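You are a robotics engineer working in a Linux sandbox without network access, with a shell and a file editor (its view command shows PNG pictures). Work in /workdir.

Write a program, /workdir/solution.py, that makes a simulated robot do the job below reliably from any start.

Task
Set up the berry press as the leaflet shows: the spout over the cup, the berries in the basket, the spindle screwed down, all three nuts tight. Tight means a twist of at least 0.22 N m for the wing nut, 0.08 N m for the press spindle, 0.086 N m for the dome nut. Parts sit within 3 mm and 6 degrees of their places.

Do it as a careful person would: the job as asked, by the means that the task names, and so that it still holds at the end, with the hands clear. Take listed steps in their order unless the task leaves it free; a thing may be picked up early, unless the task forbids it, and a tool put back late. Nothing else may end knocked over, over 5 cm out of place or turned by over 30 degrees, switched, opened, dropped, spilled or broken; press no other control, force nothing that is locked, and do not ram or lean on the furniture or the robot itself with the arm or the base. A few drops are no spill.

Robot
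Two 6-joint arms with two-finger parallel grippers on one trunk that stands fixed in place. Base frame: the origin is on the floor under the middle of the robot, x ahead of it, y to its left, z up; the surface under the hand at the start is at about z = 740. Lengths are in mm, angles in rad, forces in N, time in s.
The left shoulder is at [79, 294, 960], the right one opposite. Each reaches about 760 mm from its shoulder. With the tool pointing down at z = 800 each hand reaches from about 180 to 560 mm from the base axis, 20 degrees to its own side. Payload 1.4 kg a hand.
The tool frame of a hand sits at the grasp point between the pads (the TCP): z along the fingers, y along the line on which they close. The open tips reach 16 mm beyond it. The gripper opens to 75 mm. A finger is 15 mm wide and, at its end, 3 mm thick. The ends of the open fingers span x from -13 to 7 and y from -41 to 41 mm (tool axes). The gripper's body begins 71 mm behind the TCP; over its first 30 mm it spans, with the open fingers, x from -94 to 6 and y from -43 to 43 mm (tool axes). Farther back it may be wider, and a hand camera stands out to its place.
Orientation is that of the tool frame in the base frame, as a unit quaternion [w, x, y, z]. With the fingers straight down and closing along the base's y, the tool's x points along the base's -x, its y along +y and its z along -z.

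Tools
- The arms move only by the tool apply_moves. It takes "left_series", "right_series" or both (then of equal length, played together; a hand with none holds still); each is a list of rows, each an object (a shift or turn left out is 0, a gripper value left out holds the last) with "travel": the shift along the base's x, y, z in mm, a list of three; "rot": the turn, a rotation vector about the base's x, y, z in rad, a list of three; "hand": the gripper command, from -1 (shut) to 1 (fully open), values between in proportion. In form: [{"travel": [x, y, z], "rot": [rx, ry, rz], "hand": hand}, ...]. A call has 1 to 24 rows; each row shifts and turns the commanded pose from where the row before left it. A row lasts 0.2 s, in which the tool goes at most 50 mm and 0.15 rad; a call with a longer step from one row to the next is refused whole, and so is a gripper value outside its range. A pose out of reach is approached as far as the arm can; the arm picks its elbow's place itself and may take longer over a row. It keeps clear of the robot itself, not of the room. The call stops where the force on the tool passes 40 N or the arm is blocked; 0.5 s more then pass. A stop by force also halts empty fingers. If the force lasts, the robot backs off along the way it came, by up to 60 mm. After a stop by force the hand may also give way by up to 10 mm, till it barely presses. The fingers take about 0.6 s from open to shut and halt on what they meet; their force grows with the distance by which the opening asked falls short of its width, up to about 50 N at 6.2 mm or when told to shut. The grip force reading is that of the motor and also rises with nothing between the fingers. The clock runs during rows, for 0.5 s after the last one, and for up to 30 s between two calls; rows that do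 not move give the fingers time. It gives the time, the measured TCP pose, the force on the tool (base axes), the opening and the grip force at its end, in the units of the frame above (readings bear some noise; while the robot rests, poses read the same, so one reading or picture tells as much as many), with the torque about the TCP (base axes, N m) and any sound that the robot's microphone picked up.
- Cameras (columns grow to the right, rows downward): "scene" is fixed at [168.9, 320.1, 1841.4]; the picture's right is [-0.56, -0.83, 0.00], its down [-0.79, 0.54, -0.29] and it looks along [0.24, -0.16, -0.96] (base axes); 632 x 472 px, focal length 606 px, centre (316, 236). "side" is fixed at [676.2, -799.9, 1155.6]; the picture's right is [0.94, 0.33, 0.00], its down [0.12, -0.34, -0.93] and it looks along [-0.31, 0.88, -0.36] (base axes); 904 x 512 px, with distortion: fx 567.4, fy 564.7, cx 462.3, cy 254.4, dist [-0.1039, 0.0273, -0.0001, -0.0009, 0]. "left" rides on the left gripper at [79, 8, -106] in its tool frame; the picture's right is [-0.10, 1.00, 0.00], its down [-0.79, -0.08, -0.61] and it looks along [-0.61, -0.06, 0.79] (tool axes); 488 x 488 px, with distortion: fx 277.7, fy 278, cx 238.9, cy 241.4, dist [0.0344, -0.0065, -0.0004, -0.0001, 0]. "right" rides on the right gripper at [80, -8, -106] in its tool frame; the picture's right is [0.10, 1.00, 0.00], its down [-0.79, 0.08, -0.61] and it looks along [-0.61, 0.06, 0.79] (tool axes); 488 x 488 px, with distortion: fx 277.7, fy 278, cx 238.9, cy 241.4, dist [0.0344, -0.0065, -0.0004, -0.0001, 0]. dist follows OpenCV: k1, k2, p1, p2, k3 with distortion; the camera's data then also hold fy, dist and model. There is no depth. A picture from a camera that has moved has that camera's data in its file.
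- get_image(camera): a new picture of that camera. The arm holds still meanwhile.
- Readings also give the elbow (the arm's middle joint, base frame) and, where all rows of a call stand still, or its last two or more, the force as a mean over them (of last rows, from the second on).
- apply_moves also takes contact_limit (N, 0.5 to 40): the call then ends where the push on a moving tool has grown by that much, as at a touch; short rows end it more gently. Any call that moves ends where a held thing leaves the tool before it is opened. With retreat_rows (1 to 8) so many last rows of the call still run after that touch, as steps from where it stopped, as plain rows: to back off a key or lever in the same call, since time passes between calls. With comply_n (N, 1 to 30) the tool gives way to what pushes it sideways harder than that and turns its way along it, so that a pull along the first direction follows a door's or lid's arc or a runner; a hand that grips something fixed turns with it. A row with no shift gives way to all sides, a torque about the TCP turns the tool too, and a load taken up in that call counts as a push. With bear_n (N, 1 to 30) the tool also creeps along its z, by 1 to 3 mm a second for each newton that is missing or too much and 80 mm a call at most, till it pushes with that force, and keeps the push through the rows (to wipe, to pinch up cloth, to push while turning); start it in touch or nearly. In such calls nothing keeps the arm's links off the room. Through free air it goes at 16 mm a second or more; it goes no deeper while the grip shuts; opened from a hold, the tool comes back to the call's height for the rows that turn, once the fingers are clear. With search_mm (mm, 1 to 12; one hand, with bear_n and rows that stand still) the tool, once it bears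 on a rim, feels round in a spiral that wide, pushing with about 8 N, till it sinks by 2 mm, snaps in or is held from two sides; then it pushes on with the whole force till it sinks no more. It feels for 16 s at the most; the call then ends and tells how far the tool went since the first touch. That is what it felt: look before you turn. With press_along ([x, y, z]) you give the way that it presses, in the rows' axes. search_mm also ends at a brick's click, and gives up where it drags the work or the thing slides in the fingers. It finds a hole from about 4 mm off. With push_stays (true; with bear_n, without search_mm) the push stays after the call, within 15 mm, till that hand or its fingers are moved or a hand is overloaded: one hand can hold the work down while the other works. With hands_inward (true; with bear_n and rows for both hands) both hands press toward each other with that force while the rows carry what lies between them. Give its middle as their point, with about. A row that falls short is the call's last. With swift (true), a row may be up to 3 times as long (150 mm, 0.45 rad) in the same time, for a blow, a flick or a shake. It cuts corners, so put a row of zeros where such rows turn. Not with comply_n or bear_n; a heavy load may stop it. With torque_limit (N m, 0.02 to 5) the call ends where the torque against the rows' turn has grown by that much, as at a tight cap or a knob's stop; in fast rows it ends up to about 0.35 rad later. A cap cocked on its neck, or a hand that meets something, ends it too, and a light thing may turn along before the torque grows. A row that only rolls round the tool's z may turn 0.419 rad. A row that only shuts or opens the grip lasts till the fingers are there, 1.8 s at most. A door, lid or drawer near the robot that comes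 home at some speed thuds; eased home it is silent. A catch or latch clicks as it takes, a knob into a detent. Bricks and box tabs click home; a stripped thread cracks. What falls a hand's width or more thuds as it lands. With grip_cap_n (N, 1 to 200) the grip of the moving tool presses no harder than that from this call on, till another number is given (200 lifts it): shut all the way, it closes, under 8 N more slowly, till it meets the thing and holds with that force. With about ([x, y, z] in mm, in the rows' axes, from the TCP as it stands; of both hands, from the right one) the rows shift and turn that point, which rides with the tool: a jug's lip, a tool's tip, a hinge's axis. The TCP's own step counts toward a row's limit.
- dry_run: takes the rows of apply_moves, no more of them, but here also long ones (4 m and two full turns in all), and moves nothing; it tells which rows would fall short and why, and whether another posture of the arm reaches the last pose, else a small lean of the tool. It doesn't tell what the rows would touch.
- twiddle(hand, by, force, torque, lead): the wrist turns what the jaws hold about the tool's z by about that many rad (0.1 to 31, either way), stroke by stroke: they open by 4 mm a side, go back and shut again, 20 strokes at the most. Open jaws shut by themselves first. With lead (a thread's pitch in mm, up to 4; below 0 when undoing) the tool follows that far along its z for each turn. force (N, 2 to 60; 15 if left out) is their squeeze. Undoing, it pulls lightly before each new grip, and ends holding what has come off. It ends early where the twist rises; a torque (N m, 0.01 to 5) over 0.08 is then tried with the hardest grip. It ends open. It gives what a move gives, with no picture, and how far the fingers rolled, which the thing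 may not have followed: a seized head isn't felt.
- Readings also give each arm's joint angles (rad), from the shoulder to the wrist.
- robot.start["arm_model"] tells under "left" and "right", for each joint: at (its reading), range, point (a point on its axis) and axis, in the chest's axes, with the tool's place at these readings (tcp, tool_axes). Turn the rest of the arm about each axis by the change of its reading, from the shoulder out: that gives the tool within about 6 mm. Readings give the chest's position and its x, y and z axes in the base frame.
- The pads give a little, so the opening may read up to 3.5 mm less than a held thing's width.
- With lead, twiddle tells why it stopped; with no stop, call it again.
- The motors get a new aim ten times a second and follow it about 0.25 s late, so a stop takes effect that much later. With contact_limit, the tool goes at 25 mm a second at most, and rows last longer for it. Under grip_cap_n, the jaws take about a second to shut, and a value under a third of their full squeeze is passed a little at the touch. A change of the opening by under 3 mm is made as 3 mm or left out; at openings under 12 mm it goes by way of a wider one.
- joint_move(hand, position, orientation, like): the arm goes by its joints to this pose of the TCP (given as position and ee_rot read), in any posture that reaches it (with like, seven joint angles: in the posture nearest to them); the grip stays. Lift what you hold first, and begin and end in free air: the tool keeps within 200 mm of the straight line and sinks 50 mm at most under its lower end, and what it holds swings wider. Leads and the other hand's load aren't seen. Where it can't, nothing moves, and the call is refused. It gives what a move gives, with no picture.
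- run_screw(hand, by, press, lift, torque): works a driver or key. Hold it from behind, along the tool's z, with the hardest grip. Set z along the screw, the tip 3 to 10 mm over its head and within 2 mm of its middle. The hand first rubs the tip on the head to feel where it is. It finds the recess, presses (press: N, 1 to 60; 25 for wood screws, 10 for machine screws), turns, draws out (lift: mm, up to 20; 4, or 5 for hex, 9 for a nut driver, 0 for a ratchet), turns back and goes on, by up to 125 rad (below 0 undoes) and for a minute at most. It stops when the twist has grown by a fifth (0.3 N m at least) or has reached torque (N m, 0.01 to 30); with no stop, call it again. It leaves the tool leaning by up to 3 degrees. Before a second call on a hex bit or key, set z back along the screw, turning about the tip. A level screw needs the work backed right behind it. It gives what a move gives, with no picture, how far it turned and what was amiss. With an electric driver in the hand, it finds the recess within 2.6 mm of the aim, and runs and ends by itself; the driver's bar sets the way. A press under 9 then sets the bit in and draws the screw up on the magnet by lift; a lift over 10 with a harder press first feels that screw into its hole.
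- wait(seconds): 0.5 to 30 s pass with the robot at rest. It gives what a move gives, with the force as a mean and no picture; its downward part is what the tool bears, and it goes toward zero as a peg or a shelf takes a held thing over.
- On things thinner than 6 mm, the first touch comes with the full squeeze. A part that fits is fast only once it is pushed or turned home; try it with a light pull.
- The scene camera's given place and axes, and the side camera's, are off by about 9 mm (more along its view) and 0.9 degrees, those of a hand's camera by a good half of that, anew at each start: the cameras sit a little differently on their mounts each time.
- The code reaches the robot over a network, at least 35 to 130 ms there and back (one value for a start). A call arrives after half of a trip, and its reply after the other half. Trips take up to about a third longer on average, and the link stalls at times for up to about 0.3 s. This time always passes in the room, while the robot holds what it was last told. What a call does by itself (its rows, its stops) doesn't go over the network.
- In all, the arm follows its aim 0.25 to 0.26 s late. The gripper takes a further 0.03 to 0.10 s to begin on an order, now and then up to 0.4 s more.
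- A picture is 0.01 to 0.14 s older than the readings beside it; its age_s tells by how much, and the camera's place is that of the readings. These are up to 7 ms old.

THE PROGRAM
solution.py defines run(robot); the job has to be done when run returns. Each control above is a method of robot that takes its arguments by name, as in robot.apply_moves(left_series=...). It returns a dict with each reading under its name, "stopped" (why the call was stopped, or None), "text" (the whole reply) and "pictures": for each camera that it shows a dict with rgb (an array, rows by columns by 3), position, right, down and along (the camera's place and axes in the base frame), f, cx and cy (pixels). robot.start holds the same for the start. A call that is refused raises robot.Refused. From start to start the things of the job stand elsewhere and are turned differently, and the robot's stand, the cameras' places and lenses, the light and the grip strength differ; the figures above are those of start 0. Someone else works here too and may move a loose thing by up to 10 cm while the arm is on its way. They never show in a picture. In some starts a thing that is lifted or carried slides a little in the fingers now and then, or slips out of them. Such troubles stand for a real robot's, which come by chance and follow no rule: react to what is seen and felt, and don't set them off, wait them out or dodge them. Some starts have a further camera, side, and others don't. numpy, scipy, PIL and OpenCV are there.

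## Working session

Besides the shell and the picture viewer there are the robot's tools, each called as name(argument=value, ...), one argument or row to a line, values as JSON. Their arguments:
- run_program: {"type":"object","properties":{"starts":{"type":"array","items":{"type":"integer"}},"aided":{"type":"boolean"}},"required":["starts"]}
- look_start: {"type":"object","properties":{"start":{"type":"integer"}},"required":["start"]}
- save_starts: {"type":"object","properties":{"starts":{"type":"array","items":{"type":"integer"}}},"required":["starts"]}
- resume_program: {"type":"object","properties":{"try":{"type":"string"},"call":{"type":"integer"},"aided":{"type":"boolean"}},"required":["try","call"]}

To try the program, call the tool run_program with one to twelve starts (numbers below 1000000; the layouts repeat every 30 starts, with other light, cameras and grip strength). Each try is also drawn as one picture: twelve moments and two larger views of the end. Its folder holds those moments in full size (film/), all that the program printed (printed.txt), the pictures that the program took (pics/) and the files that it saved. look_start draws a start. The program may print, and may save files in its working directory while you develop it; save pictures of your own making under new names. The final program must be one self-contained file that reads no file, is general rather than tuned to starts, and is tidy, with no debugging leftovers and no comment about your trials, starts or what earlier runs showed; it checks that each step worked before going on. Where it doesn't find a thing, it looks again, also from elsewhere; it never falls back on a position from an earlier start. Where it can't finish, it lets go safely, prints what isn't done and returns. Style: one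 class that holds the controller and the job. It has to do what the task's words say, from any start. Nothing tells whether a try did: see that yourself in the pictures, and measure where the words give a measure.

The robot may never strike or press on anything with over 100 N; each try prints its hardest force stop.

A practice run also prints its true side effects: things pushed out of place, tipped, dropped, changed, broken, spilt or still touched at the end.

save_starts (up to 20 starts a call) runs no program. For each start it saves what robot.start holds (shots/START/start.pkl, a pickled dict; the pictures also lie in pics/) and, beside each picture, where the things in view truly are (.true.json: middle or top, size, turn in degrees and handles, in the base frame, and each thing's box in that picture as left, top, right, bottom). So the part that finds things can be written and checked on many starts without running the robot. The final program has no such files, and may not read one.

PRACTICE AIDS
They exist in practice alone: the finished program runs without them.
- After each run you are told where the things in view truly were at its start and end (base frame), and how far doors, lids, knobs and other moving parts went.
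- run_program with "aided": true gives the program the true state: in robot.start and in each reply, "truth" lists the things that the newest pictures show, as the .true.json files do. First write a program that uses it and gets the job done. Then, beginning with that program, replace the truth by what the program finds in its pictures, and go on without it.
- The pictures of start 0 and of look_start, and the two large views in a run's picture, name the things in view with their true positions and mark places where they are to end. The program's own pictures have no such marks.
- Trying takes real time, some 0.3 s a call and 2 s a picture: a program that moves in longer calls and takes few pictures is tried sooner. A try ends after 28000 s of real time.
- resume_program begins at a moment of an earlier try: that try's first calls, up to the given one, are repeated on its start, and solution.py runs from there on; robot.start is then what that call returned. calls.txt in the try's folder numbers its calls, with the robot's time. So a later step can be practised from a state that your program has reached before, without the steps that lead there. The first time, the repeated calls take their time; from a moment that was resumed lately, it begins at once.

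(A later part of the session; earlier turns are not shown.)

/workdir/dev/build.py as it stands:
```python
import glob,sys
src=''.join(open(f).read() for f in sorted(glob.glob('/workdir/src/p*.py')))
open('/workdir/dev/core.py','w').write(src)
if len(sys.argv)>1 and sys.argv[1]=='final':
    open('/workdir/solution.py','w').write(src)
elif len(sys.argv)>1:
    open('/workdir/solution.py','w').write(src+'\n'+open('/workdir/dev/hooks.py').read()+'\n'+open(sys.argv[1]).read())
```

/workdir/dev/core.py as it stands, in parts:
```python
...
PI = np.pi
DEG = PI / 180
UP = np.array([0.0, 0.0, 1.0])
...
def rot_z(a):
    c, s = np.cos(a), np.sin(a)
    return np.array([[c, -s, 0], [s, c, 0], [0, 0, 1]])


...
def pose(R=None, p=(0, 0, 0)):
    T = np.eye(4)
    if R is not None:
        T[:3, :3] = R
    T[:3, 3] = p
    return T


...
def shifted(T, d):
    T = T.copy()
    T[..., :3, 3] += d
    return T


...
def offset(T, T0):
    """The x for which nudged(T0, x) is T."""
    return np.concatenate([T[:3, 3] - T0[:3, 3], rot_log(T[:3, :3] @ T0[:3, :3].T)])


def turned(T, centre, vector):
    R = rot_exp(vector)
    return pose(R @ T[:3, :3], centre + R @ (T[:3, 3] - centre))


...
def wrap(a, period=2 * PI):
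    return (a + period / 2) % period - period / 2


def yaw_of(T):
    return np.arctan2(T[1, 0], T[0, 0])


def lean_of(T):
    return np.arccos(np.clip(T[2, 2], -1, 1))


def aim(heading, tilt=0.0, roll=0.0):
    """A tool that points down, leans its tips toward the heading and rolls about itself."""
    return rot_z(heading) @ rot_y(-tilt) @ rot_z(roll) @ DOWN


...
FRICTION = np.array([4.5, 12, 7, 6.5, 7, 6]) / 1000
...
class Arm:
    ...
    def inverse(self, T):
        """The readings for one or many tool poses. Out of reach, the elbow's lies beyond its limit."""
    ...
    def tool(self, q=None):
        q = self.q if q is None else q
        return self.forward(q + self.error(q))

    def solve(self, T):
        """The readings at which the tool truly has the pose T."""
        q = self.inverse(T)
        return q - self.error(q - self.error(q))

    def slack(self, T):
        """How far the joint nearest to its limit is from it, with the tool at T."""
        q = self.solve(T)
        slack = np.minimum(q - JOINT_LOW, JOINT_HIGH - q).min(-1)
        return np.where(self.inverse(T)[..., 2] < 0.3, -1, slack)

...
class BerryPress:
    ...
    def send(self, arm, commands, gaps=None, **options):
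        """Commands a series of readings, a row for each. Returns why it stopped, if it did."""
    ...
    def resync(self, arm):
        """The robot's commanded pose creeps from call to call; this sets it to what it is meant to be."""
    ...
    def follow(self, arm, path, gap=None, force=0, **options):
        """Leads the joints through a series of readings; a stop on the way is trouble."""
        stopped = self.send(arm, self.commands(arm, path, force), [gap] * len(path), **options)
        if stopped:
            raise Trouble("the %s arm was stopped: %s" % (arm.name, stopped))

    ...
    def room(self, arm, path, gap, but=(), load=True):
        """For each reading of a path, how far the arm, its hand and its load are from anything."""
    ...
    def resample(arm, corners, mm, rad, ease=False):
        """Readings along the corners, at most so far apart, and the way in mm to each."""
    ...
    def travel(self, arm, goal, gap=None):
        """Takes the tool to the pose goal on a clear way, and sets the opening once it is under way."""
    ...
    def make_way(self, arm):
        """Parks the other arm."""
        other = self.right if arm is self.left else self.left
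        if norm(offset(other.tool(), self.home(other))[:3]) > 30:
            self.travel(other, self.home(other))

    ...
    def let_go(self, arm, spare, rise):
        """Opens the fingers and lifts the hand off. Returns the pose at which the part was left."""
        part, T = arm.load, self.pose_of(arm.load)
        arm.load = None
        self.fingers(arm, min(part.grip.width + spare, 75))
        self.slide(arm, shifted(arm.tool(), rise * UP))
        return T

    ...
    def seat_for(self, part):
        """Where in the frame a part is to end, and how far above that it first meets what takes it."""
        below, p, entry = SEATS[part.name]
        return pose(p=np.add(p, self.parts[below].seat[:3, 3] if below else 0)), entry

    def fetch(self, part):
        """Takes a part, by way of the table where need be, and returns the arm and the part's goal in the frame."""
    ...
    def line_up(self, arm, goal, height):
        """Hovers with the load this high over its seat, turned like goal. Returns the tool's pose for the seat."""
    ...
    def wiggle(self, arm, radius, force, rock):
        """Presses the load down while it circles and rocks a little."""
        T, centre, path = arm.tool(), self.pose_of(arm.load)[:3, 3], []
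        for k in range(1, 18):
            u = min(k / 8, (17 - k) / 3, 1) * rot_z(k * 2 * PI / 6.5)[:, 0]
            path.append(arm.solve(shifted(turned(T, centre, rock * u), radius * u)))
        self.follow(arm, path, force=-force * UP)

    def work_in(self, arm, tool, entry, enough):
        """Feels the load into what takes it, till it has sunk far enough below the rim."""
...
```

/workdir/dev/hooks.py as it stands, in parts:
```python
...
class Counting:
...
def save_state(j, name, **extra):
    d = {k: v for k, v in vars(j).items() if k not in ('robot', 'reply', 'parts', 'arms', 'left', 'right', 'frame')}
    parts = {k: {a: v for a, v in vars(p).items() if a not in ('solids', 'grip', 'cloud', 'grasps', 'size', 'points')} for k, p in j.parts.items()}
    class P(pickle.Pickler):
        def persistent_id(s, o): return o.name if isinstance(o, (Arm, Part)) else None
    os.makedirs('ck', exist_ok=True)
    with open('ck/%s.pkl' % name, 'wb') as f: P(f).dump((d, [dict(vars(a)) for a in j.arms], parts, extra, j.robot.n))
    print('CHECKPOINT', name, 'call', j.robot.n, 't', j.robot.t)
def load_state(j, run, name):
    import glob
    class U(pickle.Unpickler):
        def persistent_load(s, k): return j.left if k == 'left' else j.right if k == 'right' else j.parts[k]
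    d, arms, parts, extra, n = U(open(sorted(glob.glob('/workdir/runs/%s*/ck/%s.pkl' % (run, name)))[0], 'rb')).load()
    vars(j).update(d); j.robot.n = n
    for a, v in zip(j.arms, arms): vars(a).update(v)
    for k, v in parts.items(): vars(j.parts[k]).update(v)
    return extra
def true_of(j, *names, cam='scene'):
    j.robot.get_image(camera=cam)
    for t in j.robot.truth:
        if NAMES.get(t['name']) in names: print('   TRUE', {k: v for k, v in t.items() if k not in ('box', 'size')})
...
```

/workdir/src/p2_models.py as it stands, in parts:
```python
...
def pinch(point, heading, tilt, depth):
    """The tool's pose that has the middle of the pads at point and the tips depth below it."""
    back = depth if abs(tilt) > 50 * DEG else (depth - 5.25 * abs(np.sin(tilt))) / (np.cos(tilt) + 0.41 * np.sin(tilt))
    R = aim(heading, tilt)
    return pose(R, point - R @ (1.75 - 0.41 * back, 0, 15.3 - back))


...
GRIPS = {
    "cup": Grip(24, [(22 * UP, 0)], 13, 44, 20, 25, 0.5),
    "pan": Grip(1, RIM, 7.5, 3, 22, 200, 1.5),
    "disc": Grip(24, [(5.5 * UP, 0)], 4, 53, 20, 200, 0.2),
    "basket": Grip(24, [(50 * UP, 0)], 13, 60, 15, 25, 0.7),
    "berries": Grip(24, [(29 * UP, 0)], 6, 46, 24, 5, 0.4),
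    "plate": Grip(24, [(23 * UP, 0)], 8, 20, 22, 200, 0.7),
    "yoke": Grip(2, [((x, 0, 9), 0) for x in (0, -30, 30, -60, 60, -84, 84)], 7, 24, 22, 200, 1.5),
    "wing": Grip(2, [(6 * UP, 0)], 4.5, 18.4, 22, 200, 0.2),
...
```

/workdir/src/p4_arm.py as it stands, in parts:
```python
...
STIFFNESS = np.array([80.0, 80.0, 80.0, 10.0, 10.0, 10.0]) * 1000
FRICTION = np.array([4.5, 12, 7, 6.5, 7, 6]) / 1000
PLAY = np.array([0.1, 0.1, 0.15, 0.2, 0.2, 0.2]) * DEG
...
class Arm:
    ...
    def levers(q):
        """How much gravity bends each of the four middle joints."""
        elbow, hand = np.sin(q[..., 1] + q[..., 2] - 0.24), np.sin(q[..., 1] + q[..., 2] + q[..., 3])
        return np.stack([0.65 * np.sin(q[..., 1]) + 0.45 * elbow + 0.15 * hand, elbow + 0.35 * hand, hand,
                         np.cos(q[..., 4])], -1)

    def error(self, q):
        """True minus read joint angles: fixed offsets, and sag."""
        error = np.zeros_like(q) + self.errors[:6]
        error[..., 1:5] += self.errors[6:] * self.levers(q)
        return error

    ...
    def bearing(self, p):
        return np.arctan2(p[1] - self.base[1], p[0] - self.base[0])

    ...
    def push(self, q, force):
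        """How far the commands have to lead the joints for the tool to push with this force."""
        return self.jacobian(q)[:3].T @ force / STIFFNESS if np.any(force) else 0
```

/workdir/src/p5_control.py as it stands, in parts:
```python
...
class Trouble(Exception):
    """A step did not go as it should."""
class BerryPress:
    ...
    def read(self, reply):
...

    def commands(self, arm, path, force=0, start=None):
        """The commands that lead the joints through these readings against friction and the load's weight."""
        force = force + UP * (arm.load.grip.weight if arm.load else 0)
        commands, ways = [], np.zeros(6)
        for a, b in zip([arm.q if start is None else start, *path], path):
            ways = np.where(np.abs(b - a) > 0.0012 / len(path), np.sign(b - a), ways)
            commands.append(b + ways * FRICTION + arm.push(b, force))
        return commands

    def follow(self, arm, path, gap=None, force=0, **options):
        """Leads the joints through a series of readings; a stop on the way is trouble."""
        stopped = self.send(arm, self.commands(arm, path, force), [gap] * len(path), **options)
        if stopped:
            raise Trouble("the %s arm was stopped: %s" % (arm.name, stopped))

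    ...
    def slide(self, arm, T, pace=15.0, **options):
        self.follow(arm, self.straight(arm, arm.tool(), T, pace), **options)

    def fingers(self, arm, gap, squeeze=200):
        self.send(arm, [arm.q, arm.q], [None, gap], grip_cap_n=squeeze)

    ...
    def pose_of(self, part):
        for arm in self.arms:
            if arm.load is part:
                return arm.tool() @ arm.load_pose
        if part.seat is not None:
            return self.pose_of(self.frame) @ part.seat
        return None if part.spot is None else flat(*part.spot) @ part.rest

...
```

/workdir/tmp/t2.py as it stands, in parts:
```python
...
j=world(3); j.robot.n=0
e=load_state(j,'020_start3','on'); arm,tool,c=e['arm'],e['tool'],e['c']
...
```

```bash
cd /workdir && cat > dev/t_b.py <<'EOF'
def run(robot):
    robot = Counting(robot); j = BerryPress(robot); rng = np.random.default_rng(int(abs(robot.start['left_position'][0]) * 10)); log = []
    RUN = np.array([7, 12, 13, 11, 11, 11]) / 1000
    for arm in j.arms:
        j.make_way(arm)
        n = 0
        while n < 9:
            b = rng.uniform(-0.9, 0.2) * arm.side; r = rng.uniform(250, 600); z = rng.uniform(945, 990)
            if b * arm.side > -0.5 and r > 500: continue
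            T = pose(aim(b + rng.uniform(-1, 1), rng.choice([15, 15, 15, 35]) * DEG), (*(arm.base + r * rot_z(b)[:, 0])[:2], z))
            if arm.slack(shifted(T, 12 * UP)) < 0.06: continue
            n += 1
            j.follow(arm, list(j.resample(arm, np.array([arm.q, arm.solve(shifted(T, 10 * UP))]), 42, 0.14, True)[0])); j.resync(arm)
            g = arm.solve(T)
            for k in range(8):
                s = rng.choice([-1, 1], 6); amp = RUN * (1, 2)[k % 2]; shares = [(0.5, 0.15, 0), (0.65, 0.35, 0.12, 0)][k // 2 % 2]
                pre = g - s * amp
                cmds = [pre + np.sign(pre - arm.q) * FRICTION] * 2 + [g - s * amp * x + s * FRICTION for x in shares]
                j.send(arm, cmds)
                log.append((arm.side, g, s, k, (arm.inverse(arm.command) - arm.q) * 1000, offset(arm.tool(), T)))
    pickle.dump(log, open('log.pkl', 'wb'))
EOF
python3 dev/build.py dev/t_b.py
```

```text
(no output)
```

run_program(
  starts=[3,4],
  aided=true,
)

```text
start 3: the program ran to its end; ended at 329 s after 184 calls; force stops 0; side effects: none; picture: runs/024_start3/film.png
truly, at the start (base frame, mm): berry press frame middle [349.0, 38.0, 830.0], turned -3.0 degrees; enamel juice cup middle [533.0, 85.0, 757.0], turned -149.0 degrees; spouted juice pan middle [486.0, 301.0, 750.0], turned -91.0 degrees; grooved drain disc middle [346.0, 197.0, 745.0], turned 151.0 degrees; perforated press basket middle [282.0, 436.0, 774.0], turned -135.0 degrees; muslin berry parcel middle [468.0, 419.0, 761.0], turned -73.0 degrees; pressing plate middle [450.0, -276.0, 756.0], turned 24.0 degrees; press yoke middle [547.0, -153.0, 750.0], turned 107.0 degrees; cross handle middle [637.0, 37.0, 745.0], turned 99.0 degrees; wing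 nut middle [590.0, -360.0, 750.0], turned 31.0 degrees; wing nut middle [252.0, -229.0, 750.0], turned -120.0 degrees; press spindle middle [680.0, -113.0, 751.0], turned 18.0 degrees; dome nut middle [378.0, -286.0, 750.0], turned 36.0 degrees; spindle holder middle [445.0, -110.0, 753.0], turned -90.0 degrees; leaflet middle [723.0, 338.0, 873.0], turned -89.0 degrees
truly, at the end (base frame, mm): berry press frame middle [349.0, 38.0, 830.0], turned -3.0 degrees; enamel juice cup middle [533.0, 85.0, 757.0], turned -149.0 degrees; spouted juice pan middle [486.0, 301.0, 750.0], turned -91.0 degrees; grooved drain disc middle [346.0, 197.0, 745.0], turned 151.0 degrees; perforated press basket middle [282.0, 436.0, 774.0], turned -135.0 degrees; muslin berry parcel middle [468.0, 419.0, 761.0], turned -73.0 degrees; pressing plate middle [450.0, -276.0, 756.0], turned 24.0 degrees; press yoke middle [547.0, -153.0, 750.0], turned 107.0 degrees; cross handle middle [637.0, 37.0, 745.0], turned 99.0 degrees; wing nut middle [590.0, -360.0, 750.0], turned 31.0 degrees; wing nut middle [252.0, -229.0, 750.0], turned -120.0 degrees; press spindle middle [680.0, -113.0, 751.0], turned 18.0 degrees; dome nut middle [378.0, -286.0, 750.0], turned 36.0 degrees; spindle holder middle [445.0, -110.0, 753.0], turned -90.0 degrees

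start 4: the program ran to its end; ended at 318 s after 183 calls; force stops 0; side effects: none; picture: runs/024_start4/film.png
truly, at the start (base frame, mm): berry press frame middle [505.0, 56.0, 830.0], turned -102.0 degrees; enamel juice cup middle [302.0, 175.0, 757.0], turned 83.0 degrees; spouted juice pan middle [490.0, 283.0, 750.0], turned -2.0 degrees; grooved drain disc middle [534.0, 488.0, 745.0], turned 160.0 degrees; perforated press basket middle [376.0, 268.0, 774.0], turned -31.0 degrees; muslin berry parcel middle [423.0, 437.0, 761.0], turned -68.0 degrees; pressing plate middle [324.0, 39.0, 756.0], turned 138.0 degrees; press yoke middle [701.0, -91.0, 750.0], turned 63.0 degrees; cross handle middle [424.0, -381.0, 745.0], turned 86.0 degrees; wing nut middle [321.0, -105.0, 750.0], turned 95.0 degrees; wing nut middle [331.0, -58.0, 750.0], turned 0.0 degrees; press spindle middle [486.0, -234.0, 751.0], turned -112.0 degrees; dome nut middle [374.0, -145.0, 750.0], turned 107.0 degrees; spindle holder middle [495.0, -110.0, 753.0], turned -90.0 degrees
truly, at the end (base frame, mm): berry press frame middle [505.0, 56.0, 830.0], turned -102.0 degrees; enamel juice cup middle [302.0, 175.0, 757.0], turned 83.0 degrees; spouted juice pan middle [490.0, 283.0, 750.0], turned -2.0 degrees; grooved drain disc middle [534.0, 488.0, 745.0], turned 160.0 degrees; perforated press basket middle [376.0, 268.0, 774.0], turned -31.0 degrees; muslin berry parcel middle [423.0, 437.0, 761.0], turned -68.0 degrees; pressing plate middle [324.0, 39.0, 756.0], turned 138.0 degrees; press yoke middle [701.0, -91.0, 750.0], turned 63.0 degrees; cross handle middle [424.0, -381.0, 745.0], turned 86.0 degrees; wing nut middle [321.0, -105.0, 750.0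], turned 95.0 degrees; wing nut middle [331.0, -58.0, 750.0], turned 0.0 degrees; press spindle middle [486.0, -234.0, 751.0], turned -112.0 degrees; dome nut middle [374.0, -145.0, 750.0], turned 107.0 degrees; spindle holder middle [495.0, -110.0, 753.0], turned -90.0 degrees
```

```bash
cd /workdir && cat > tmp/t3.py <<'EOF'
import pickle,glob,numpy as np
np.set_printoptions(precision=2,suppress=True,linewidth=200)
for f in sorted(glob.glob('/workdir/runs/024*/log.pkl')):
    L=pickle.load(open(f,'rb')); side,g,s,k,lag,res=[np.array(x) for x in zip(*L)]
    print(f,'res rms',np.sqrt((res[:,:3]**2).mean(0)))
    for sd in (1,-1):
        for sg in (1,-1):
            print(' side',sd,'dir',sg,'mean',np.array([lag[(side==sd)&(s[:,i]==sg),i].mean() for i in range(6)]),'sd',np.array([lag[(side==sd)&(s[:,i]==sg),i].std() for i in range(6)]))
    for kk in range(4):
        m=k%4==kk; print(' variant',kk,(lag*s)[m].mean(0),(lag*s)[m].std(0),np.sqrt((res[m,:3]**2).mean(0)))
    from numpy import sin
    lev=[None,0.65*sin(g[:,1])+0.45*sin(g[:,1]+g[:,2]-.24),sin(g[:,1]+g[:,2]-.24),sin(g[:,1]+g[:,2]+g[:,3])]
    for i in (1,2,3):
        A=np.c_[s[:,i],s[:,i]*abs(lev[i]),np.ones(len(s)),lev[i]]; x=np.linalg.lstsq(A,lag[:,i],rcond=None)[0]; print(' joint',i,x,'resid',(A@x-lag[:,i]).std(),'lever',lev[i].min(),lev[i].max())
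EOF
python3 tmp/t3.py
```

```text
/workdir/runs/024_start3/log.pkl res rms [0.88 0.69 1.58]
 side 1 dir 1 mean [3.73 9.55 5.69 6.47 7.16 5.93] sd [1.84 3.35 4.57 4.2  2.13 2.1 ]
 side 1 dir -1 mean [ -4.22 -14.3   -7.28  -7.38  -8.46  -6.21] sd [1.44 5.2  6.1  4.43 2.46 2.43]
 side -1 dir 1 mean [ 3.99 12.01  4.88  7.28  6.41  7.07] sd [1.31 4.61 6.43 4.27 2.07 2.41]
 side -1 dir -1 mean [ -4.37 -12.69  -9.18  -5.87  -7.52  -6.71] sd [1.54 3.97 6.42 4.49 2.12 2.04]
 variant 0 [ 4.1  12.58  6.86  6.05  6.58  6.06] [1.44 3.8  4.86 4.09 2.42 2.06] [1.01 0.64 1.61]
 variant 1 [ 4.33 11.43  8.04  7.94  7.71  6.49] [1.7  4.85 7.   5.35 1.94 2.16] [0.93 0.71 1.62]
 variant 2 [ 3.95 11.86  4.88  6.63  7.31  6.82] [1.27 4.74 7.   3.98 2.28 2.43] [0.86 0.82 1.56]
 variant 3 [ 3.83 11.88  6.75  6.48  8.26  6.53] [1.76 4.71 5.15 3.82 2.36 2.42] [0.67 0.58 1.53]
 joint 1 [ 6.66  7.94 -1.05 -0.45] resid 4.140643335993675 lever 0.3049336768301051 0.9301424149667115
 joint 2 [-107.44  115.13  -87.92   87.29] resid 5.758656699829753 lever 0.9622819066850361 0.9999888573808825
 joint 3 [ 5.84  3.58  1.54 -5.17] resid 4.351026354507725 lever 0.15676835268588873 0.5729065174699396
/workdir/runs/024_start4/log.pkl res rms [0.88 0.65 1.41]
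 side 1 dir 1 mean [4.04 9.15 7.07 6.92 6.93 6.01] sd [2.   3.03 3.66 4.01 2.06 2.66]
 side 1 dir -1 mean [ -3.19 -11.98  -9.64  -6.94  -5.46  -6.24] sd [1.91 3.26 4.28 3.34 2.47 2.3 ]
 side -1 dir 1 mean [5.11 9.03 7.73 6.68 7.13 6.78] sd [1.93 3.08 3.2  2.92 1.97 2.62]
 side -1 dir -1 mean [ -3.81 -12.68  -9.6   -8.06  -6.74  -5.77] sd [1.9  3.96 3.93 3.38 2.53 2.6 ]
 variant 0 [ 3.73 11.44  7.87  6.97  5.61  5.43] [2.24 3.96 3.65 3.76 2.42 2.34] [0.88 0.64 1.36]
 variant 1 [ 4.36  9.84 10.31  7.55  7.02  7.12] [2.22 3.5  4.58 3.48 1.95 2.14] [0.99 0.68 1.59]
 variant 2 [ 3.5  12.18  8.19  6.86  6.09  6.07] [1.66 3.84 3.96 3.26 2.05 3.05] [0.74 0.65 1.28]
 variant 3 [4.47 9.46 7.72 7.35 7.49 6.3 ] [1.87 2.83 2.9  3.38 2.53 2.37] [0.87 0.63 1.38]
 joint 1 [ 5.12 10.49 -0.7  -1.52] resid 3.069307398122796 lever 0.25776956520638206 0.7809872228869996
 joint 2 [-209.4   218.67  -86.86   85.98] resid 3.7183110872357528 lever 0.9858104008552255 0.9999905288692003
 joint 3 [ 5.21  6.59  0.12 -1.52] resid 3.3728045603361876 lever 0.158200976413025 0.5574598330600554
```

```bash
cd /workdir
python3 - <<'EOF'
s=open('src/p5_control.py').read()
i=s.index("        commands, ways = [], np.zeros(6)"); k=s.index("    def follow(")
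s=s[:i]+'''        commands, ways, path = [], np.zeros(6), np.array([arm.q, *path])
        for i, q in enumerate(path[1:]):
            ahead = path[i + 1:] - path[i]
            far = np.abs(ahead) > 0.003
            ways = np.where(far.any(0), np.sign(ahead[far.argmax(0), range(6)]), ways)
            commands.append(q + ways * arm.friction(q) + arm.push(q, force))
        return commands

'''+s[k:]
s=s.replace("def commands(self, arm, path, force=0, start=None):","def commands(self, arm, path, force=0):")
s=s.replace('''    def fingers(self''','''    def land(self, arm, T, lead=(), tolerance=2.0):
        """Follows the readings in lead, then comes down on the pose T; again if it ends too high or aside."""
        target = T
        for _ in range(3):
            self.follow(arm, [*lead, *(arm.solve(shifted(target, h * UP)) for h in (8, 4, 1.5, 0))])
            miss = offset(T, arm.tool())[:3]
            print("   land", miss)
            if np.abs(miss).max() < tolerance:
                break
            target, lead = shifted(target, 0.6 * miss), [arm.solve(shifted(T, 9 * UP))]
        return miss

    def fingers(self''')
open('src/p5_control.py','w').write(s)
s=open('src/p4_arm.py').read()
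s=s.replace("FRICTION = np.array([4.5, 12, 7, 6.5, 7, 6]) / 1000","FRICTION = np.array([4.2, 6.5, 7.5, 6.8, 7, 6.2]) / 1000")
s=s.replace('''    def error(self, q):''','''    def friction(self, q):
        """How far each moving joint trails its command."""
        return FRICTION + (0, 0.008 * abs(self.levers(q)[0]), 0, 0, 0, 0)

    def error(self, q):''')
open('src/p4_arm.py','w').write(s)
s=open('src/p2_models.py').read()
s=s.replace("3, 22, 200, 1.5)","3, 22, 200, 2.1)").replace("60, 15, 25, 0.7)","60, 15, 25, 1.5)").replace("7, 24, 22, 200, 1.5)","7, 24, 22, 200, 4.6)")
s=s.replace('''RESTS =''','''
# A thread's pitch, the height over its seat at which it takes, and the twist that makes it tight.
Thread = namedtuple("Thread", "pitch start tight")
THREADS = {"wing": Thread(1.25, 7.8, 0.22), "spindle": Thread(2.0, 29.5, 0.08), "dome": Thread(1.25, 4, 0.086)}
RESTS =''')
open('src/p2_models.py','w').write(s)
EOF
cat > src/p8_screw.py <<'EOF'

    # ------------------------------------------------------------ screwing

    def twist(self, arm):
        return self.reply[arm.name + "_moment"][2]

    @staticmethod
    def arc(arm, T, centre, start, end, drop=0.0, step=0.14):
        """Readings that turn the pose T about the upright through centre, from one angle to another."""
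        n = int(abs(end - start) / step) + 1
        return [arm.solve(shifted(turned(T, centre, (start + (end - start) * k) * UP), -drop * k * UP))
                for k in np.arange(1, n + 1) / n]

    def swing(self, arm, part, T, centre):
        """The longest run of angles, as (low, high), through which the hand at T can turn about centre."""
        angles = np.arange(-240, 241, 5) * DEG + wrap(arm.bearing(centre) - yaw_of(T) - PI)
        angles = angles[24:-24]
        tools = np.array([turned(T, centre, a * UP) for a in angles])
        able = np.minimum(arm.slack(tools), arm.slack(shifted(tools, 10 * UP))) > 0.035
        if able.any():
            able[able] = self.room(arm, arm.solve(tools[able]), part.grip.width + 20, [part], False) > 0
        runs = [run for run in np.split(np.arange(len(able)), np.flatnonzero(np.diff(able)) + 1) if able[run[0]]]
        return tuple(angles[max(runs, key=len)[[0, -1]]]) if runs else (0, 0)

    def screwing_hold(self, part, T, arms):
        """The arm and the hold that turn a part at T farthest in a stroke, and the angles of that stroke."""
        options = []
        for arm in arms:
            for lean in np.array([15, 10, 20, 5, 26, 0, 33]) * DEG:
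                tool = T @ pinch(part.grip.places[0][0] + UP, 0, lean, part.grip.depth - 1.5)
                low, high = self.swing(arm, part, tool, T[:3, 3])
                options.append((min(high - low, 205 * DEG) - abs(lean - 15 * DEG), arm, tool, low, high))
        return max(options, key=lambda option: option[0])[1:]

    def tighten(self, arm, part, T, centre, start, end, push):
        """Turns the gripped part from one angle toward another. Returns the angle reached, and whether it's tight."""
        thread, angle = THREADS[part.kind], start
        wanted = 1.4 * thread.tight + 0.16
        while angle > end + 0.03:
            path = self.arc(arm, T, centre, angle, end)[:24]
            stopped = self.send(arm, self.commands(arm, path, -push * UP), torque_limit=0.05 + 0.5 * thread.tight)
            angle += wrap(yaw_of(arm.tool()) - yaw_of(T) - angle - 1 + PI) + 1 - PI if False else 0
            angle = (start + end) / 2 + wrap(yaw_of(arm.tool()) - yaw_of(T) - (start + end) / 2)
            print("   stroke %.0f %.0f" % (angle / DEG, end / DEG), self.twist(arm), stopped and stopped[:70], self.pose_of(self.frame)[2, 3], arm.tool()[2, 3] - T[2, 3])
            if not stopped and self.twist(arm) < 0.17:
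                return end, False
            for step in range(14):
                self.send(arm, self.commands(arm, self.arc(arm, T, centre, angle, angle - 0.05, 0, 0.03), -push * UP))
                angle -= 0.05
                print("      step", self.twist(arm))
                if self.twist(arm) > wanted:
                    return angle, True
                if angle < end - 0.1 or step > 1 and self.twist(arm) < 0.13:
                    break
        return angle, False

    def screw_down(self, part, height, arms):
        """Turns a part that sits on its thread, stroke by stroke, till it is tight."""
        thread, grip = THREADS[part.kind], part.grip
        place = self.pose_of(part)
        arm, hold, low, high = self.screwing_hold(part, place, arms)
        print("SCREW", part.name, arm.name, "lean %.0f" % (lean_of(hold) / DEG - 180), low / DEG, high / DEG)
        centre, wide, angle = place[:3, 3], {"wing": 50}.get(part.kind, grip.width + 14), None
        if part.kind == "wing":
            low = (low + high - PI) / 2
        self.make_way(arm)
        sunk = yaw = 0.0
        for stroke in range(int((height + 6) / thread.pitch * 2 * PI / min(high - low, PI)) + 4):
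            start = high - (high - yaw) % PI if part.kind == "wing" else high
            T = shifted(hold, -min(sunk, height) * UP)
            if angle is None:
                self.travel(arm, shifted(turned(T, centre, start * UP), 14 * UP), wide)
                back = []
            else:
                back = self.arc(arm, shifted(T, 3 * UP), centre, angle, start, 0, 0.14)
            self.land(arm, turned(T, centre, start * UP), back)
            self.fingers(arm, 0)
            print("   regrip", arm.gap, self.robot.t)
            end = low if start > low + 0.3 else max(start - 0.3, low - 0.3)
            angle, tight = self.tighten(arm, part, T, centre, start, end, 2 * (stroke < 2))
            sunk += (start - angle) / (2 * PI) * thread.pitch
            yaw = angle
            self.fingers(arm, wide)
            if arm.calls > 8:
                self.resync(arm)
            if tight:
                part.seat = shifted(part.seat @ pose(rot_z(yaw)), -min(sunk, height) * UP)
                self.slide(arm, shifted(arm.tool(), 35 * UP))
                return
        raise Trouble("the %s does not get tight" % part.name)

    def pull_test(self, arm):
        """Whether the load stays put under a light pull."""
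        T = arm.tool()
        self.follow(arm, [arm.q] * 3, force=7 * UP)
        rise = arm.tool()[2, 3] - T[2, 3]
        self.follow(arm, [arm.solve(T)] * 3)
        print("   pull", rise)
        return rise < 4.5
EOF
cat > dev/t_b.py <<'EOF'
def engage(j, arm, part, goal, entry, tool, test=False):
    j.work_in(arm, tool, entry, 2.8)
    T = arm.tool(); c = j.pose_of(part)[:3, 3]; low, high = j.swing(arm, part, T, c); print('swing', low / DEG, high / DEG, 'h', offset(T, tool)[2])
    a = 0
    for b in ([-0.25, -0.5, -1.0, -1.5] if test else [low]):
        j.follow(arm, j.arc(arm, T, c, a, b), force=-2 * UP); a = b; ok = j.pull_test(arm)
        if not ok and test: j.wiggle(arm, 2, 3, 0.02)
    h = offset(arm.tool(), tool)[2]; P = inv(j.pose_of(j.frame)) @ j.pose_of(part)
    seat = j.seat_for(part)[0]; th = THREADS[part.kind]; h0 = th.start + a / 2 / PI * th.pitch; print('height', h, h0)
    part.seat = pose(rot_z(yaw_of(P)), seat[:3, 3] + h0 * UP)
    j.let_go(arm, 30, 30)
    return h0
def run(robot):
    robot = Counting(robot); j = BerryPress(robot); e = load_state(j, '019_start3', 'wing 1')
    arm, goal, entry, tool = e['arm'], e['goal'], e['entry'], e['tool']; j.resync(arm); part = arm.load; part.grip = GRIPS['wing']
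    for name in ('wing 1', 'wing 2'):
        part = j.parts[name]
        if name == 'wing 2':
            arm, goal, entry = j.fetch(part); tool = j.line_up(arm, goal, entry + 11)
        h = engage(j, arm, part, goal, entry, tool, name == 'wing 1')
        j.screw_down(part, h, j.arms); true_of(j, 'wing', cam=arm.name)
        save_state(j, name + '_done')
EOF
sed -i '/if False else 0/d' src/p8_screw.py
sed -i "s/for a, v in zip(j.arms, arms): vars(a).update(v)/for a, v in zip(j.arms, arms): vars(a).update(v)/" dev/hooks.py
python3 dev/build.py dev/t_b.py
```

```text
(no output)
```

resume_program(
  try="019_start3",
  call=152,
  aided=true,
)

```text
start 3: the program crashed; ended at 582 s after 155 calls; force stops 0; side effects: none; picture: runs/025_start3/film.png
truly, at the start (base frame, mm): berry press frame middle [349.0, 38.0, 830.0], turned -3.0 degrees; enamel juice cup middle [533.0, 85.0, 757.0], turned -149.0 degrees; spouted juice pan middle [486.0, 301.0, 750.0], turned -91.0 degrees; grooved drain disc middle [346.0, 197.0, 745.0], turned 151.0 degrees; perforated press basket middle [282.0, 436.0, 774.0], turned -135.0 degrees; muslin berry parcel middle [468.0, 419.0, 761.0], turned -73.0 degrees; pressing plate middle [450.0, -276.0, 756.0], turned 24.0 degrees; press yoke middle [547.0, -153.0, 750.0], turned 107.0 degrees; cross handle middle [637.0, 37.0, 745.0], turned 99.0 degrees; wing nut middle [590.0, -360.0, 750.0], turned 31.0 degrees; wing nut middle [252.0, -229.0, 750.0], turned -120.0 degrees; press spindle middle [680.0, -113.0, 751.0], turned 18.0 degrees; dome nut middle [378.0, -286.0, 750.0], turned 36.0 degrees; spindle holder middle [445.0, -110.0, 753.0], turned -90.0 degrees; leaflet middle [723.0, 338.0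, 873.0], turned -89.0 degrees
truly, at the end (base frame, mm): berry press frame middle [349.0, 38.0, 830.0], turned -3.0 degrees; enamel juice cup middle [345.0, -19.0, 769.0], turned 148.0 degrees; spouted juice pan middle [349.0, 57.0, 802.0], turned -3.0 degrees; perforated press basket middle [348.0, 73.0, 830.0], turned 176.0 degrees; pressing plate middle [348.0, 72.0, 864.0], turned 71.0 degrees; press yoke middle [351.0, 72.0, 902.0], turned -3.0 degrees; cross handle middle [637.0, 37.0, 745.0], turned 99.0 degrees; wing nut middle [271.0, 77.0, 918.0], turned 39.0 degrees; wing nut middle [252.0, -229.0, 750.0], turned -120.0 degrees; press spindle middle [680.0, -113.0, 751.0], turned 18.0 degrees; dome nut middle [378.0, -286.0, 750.0], turned 36.0 degrees; spindle holder middle [445.0, -110.0, 753.0], turned -90.0 degrees
Traceback (most recent call last):
  File "solution.py", line 1394, in run
    arm, goal, entry = j.fetch(part); tool = j.line_up(arm, goal, entry + 11)
                       ~~~~~~~^^^^^^
  File "solution.py", line 1125, in fetch
    raise Trouble("the %s could not be brought to the frame" % part.name)
<run_path>.Trouble: the wing 2 could not be brought to the frame
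```

```bash
cd /workdir && cat runs/025*/out.txt | cut -c1-170 | grep -v "frame share" | grep -v "!! call"
```

```text
   work in 0 0 [ 0.88 -0.54  8.31] [ 1.07 -0.64  7.89 -0.3   0.21 -0.36] entry 12.4 [0.8 3.5 4.3]
swing -101.26309326647855 103.73690673352145 h 7.893446470884442
   pull 1.5848674911837861
   pull 1.9736978121187576
   pull 1.5794312582860357
   pull 1.3664307493480692
height 7.910753490361117 7.501584481702696
SCREW wing 1 left lean -15 -128.49005196081188 91.50994803918813
   land [ 0.22  0.79 -0.75]
   regrip 16.8 281.5
   stroke -108 -108 0.08 None 740.0 0.2511148490057167
   land [ 0.02  1.03 -0.87]
   regrip 16.8 295.4
   stroke -108 -108 0.03 None 740.0 0.02402349178055374
   land [0.72 1.25 0.07]
   regrip 16.8 313.8
   stroke -108 -108 0.06 None 740.0 -1.0023992493916012
   land [0.23 0.83 0.38]
   regrip 16.8 329.4
   stroke -108 -108 0.08 None 740.0 -0.9287854942544982
   land [ 0.33  0.74 -0.26]
   regrip 16.8 345.6
   stroke -108 -108 0.07 None 740.0 -0.10301408213126706
   land [1.14 0.63 0.13]
   regrip 16.8 361.7
   stroke -108 -108 0.08 None 740.0 -1.191679233398986
   land [-0.16  0.53  1.  ]
   regrip 16.8 378.1
   stroke -108 -108 0.08 None 740.0 -1.450635117323145
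   land [0.43 1.12 0.68]
   regrip 16.5 393.8
   stroke -108 -108 0.09 None 740.0 -1.1564214590247275
   land [0.44 0.34 0.23]
   regrip 16.5 410.3
   stroke -108 -108 0.08 None 740.0 -1.2988035079434894
   land [1.15 0.43 0.4 ]
   regrip 16.5 426.5
   stroke -108 -108 0.03 None 740.0 -0.7918564433567781
   land [0.44 0.83 0.79]
   regrip 16.2 444.6
   stroke -108 -108 0.05 None 740.0 -1.61866902652946
   land [ 0.24  1.01 -0.01]
   regrip 15.8 459.8
   stroke -108 -108 0.06 None 740.0 -0.8290221325353286
   land [0.34 0.72 0.08]
   regrip 15.5 476.5
   stroke 57 -108 -0.13 stopped in row 3 (left hand): the torque grew by the amount asked; the 740.0 -0.05436817840029562
      step 0.16
      step 0.26
      step 0.37
      step 0.43
      step 0.41
      step 0.59
   TRUE {'name': 'wing nut', 'centre': [271.0, 77.0, 918.0], 'yaw': 39.0, 'tilt': 0, 'foot_top_z': [908.0, 929.0]}
   TRUE {'name': 'wing nut', 'centre': [252.0, -229.0, 750.0], 'yaw': -120.0, 'tilt': 0, 'foot_top_z': [740.0, 761.0]}
CHECKPOINT wing 1_done call 251 t 487.1
PLAN wing 2 left last lean 25 [ 0.58  0.38  1.56  0.75  1.61 -0.01] 487.1
   see 0253 wing 2 share 0.66 chi 0.6 [-5.97 -4.33 -0.19  0.01  0.07  0.81]
   at grasp [  1.83   1.12 113.79  -5.96  -2.51  -0.26]
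   gap 40.8 [  5.14  -1.06 219.06 -12.18  -5.13  -0.08] [-0.1  2.3  0.2]
the fingers missed the wing 2
   MOVED wing 2 [ 252.   -229.     -2.09]
PLAN wing 2 left last lean 25 [ 0.58  0.38  1.56  0.75  1.61 -0.01] 504.1
   see 0264 wing 2 share 0.69 chi 0.8 [-2.11 -8.48 -0.15  0.01  0.01  0.93]
   at grasp [ -0.07   2.15 115.86  -4.52  -1.91  -0.51]
   gap 40.8 [  1.27   2.15 187.63  -8.34  -3.62  -0.5 ] [-0.7  1.6  0.3]
the fingers missed the wing 2
   MOVED wing 2 [ 252.   -229.     -2.09]
PLAN wing 2 left last lean 25 [ 0.58  0.38  1.56  0.75  1.61 -0.01] 523.0
   see 0275 wing 2 share 0.70 chi 0.8 [-1.66 -9.12  0.03 -0.01  0.02 -0.09]
   at grasp [ -0.65   5.85 116.56  -3.99  -1.35   0.07]
   gap 40.8 [  0.76   6.01 182.53  -7.46  -2.94   0.13] [-0.7  1.8 -0.4]
the fingers missed the wing 2
   MOVED wing 2 [ 252.   -229.     -2.09]
PLAN wing 2 left last lean 25 [ 0.58  0.38  1.56  0.75  1.61 -0.01] 543.0
   see 0287 wing 2 share 0.69 chi 0.7 [-0.63 -8.4   0.04 -0.01 -0.    0.53]
   at grasp [ -1.1    3.55 108.57  -4.07  -1.52  -0.25]
   gap 40.8 [  0.07   3.28 187.23  -8.23  -3.39  -0.22] [-0.6  1.5 -0.2]
the fingers missed the wing 2
   MOVED wing 2 [ 252.   -229.     -2.09]
PLAN wing 2 left last lean 25 [ 0.58  0.38  1.56  0.75  1.61 -0.01] 563.0
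   see 0299 wing 2 share 0.67 chi 0.5 [ 0.88 -7.08  0.37 -0.08 -0.01  0.57]
   at grasp [ -2.86   4.39 111.19  -4.12  -1.58  -0.35]
   gap 40.8 [ -1.     6.11 200.77  -8.66  -3.65  -0.09] [-0.1  2.3  0.4]
the fingers missed the wing 2
   MOVED wing 2 [ 252.   -229.     -2.09]
```

```bash
cd /workdir && wc -l src/*.py dev/*.py
```

```text
   227 src/p1_geometry.py
   126 src/p2_models.py
   127 src/p3_vision.py
   128 src/p4_arm.py
   247 src/p5_control.py
   179 src/p6_plan.py
   160 src/p7_handle.py
    98 src/p8_screw.py
     7 dev/build.py
    59 dev/cal_finger.py
    27 dev/cal_frame.py
    64 dev/cal_parts.py
  1292 dev/core.py
    67 dev/ex.py
   175 dev/geo.py
    81 dev/hooks.py
    20 dev/mount.py
    13 dev/ovs.py
     9 dev/sheet.py
    27 dev/t_a.py
    22 dev/t_b.py
    45 dev/t_drag.py
    22 dev/t_drag2.py
    31 dev/t_sysid.py
    24 dev/vis.py
  3277 total
```

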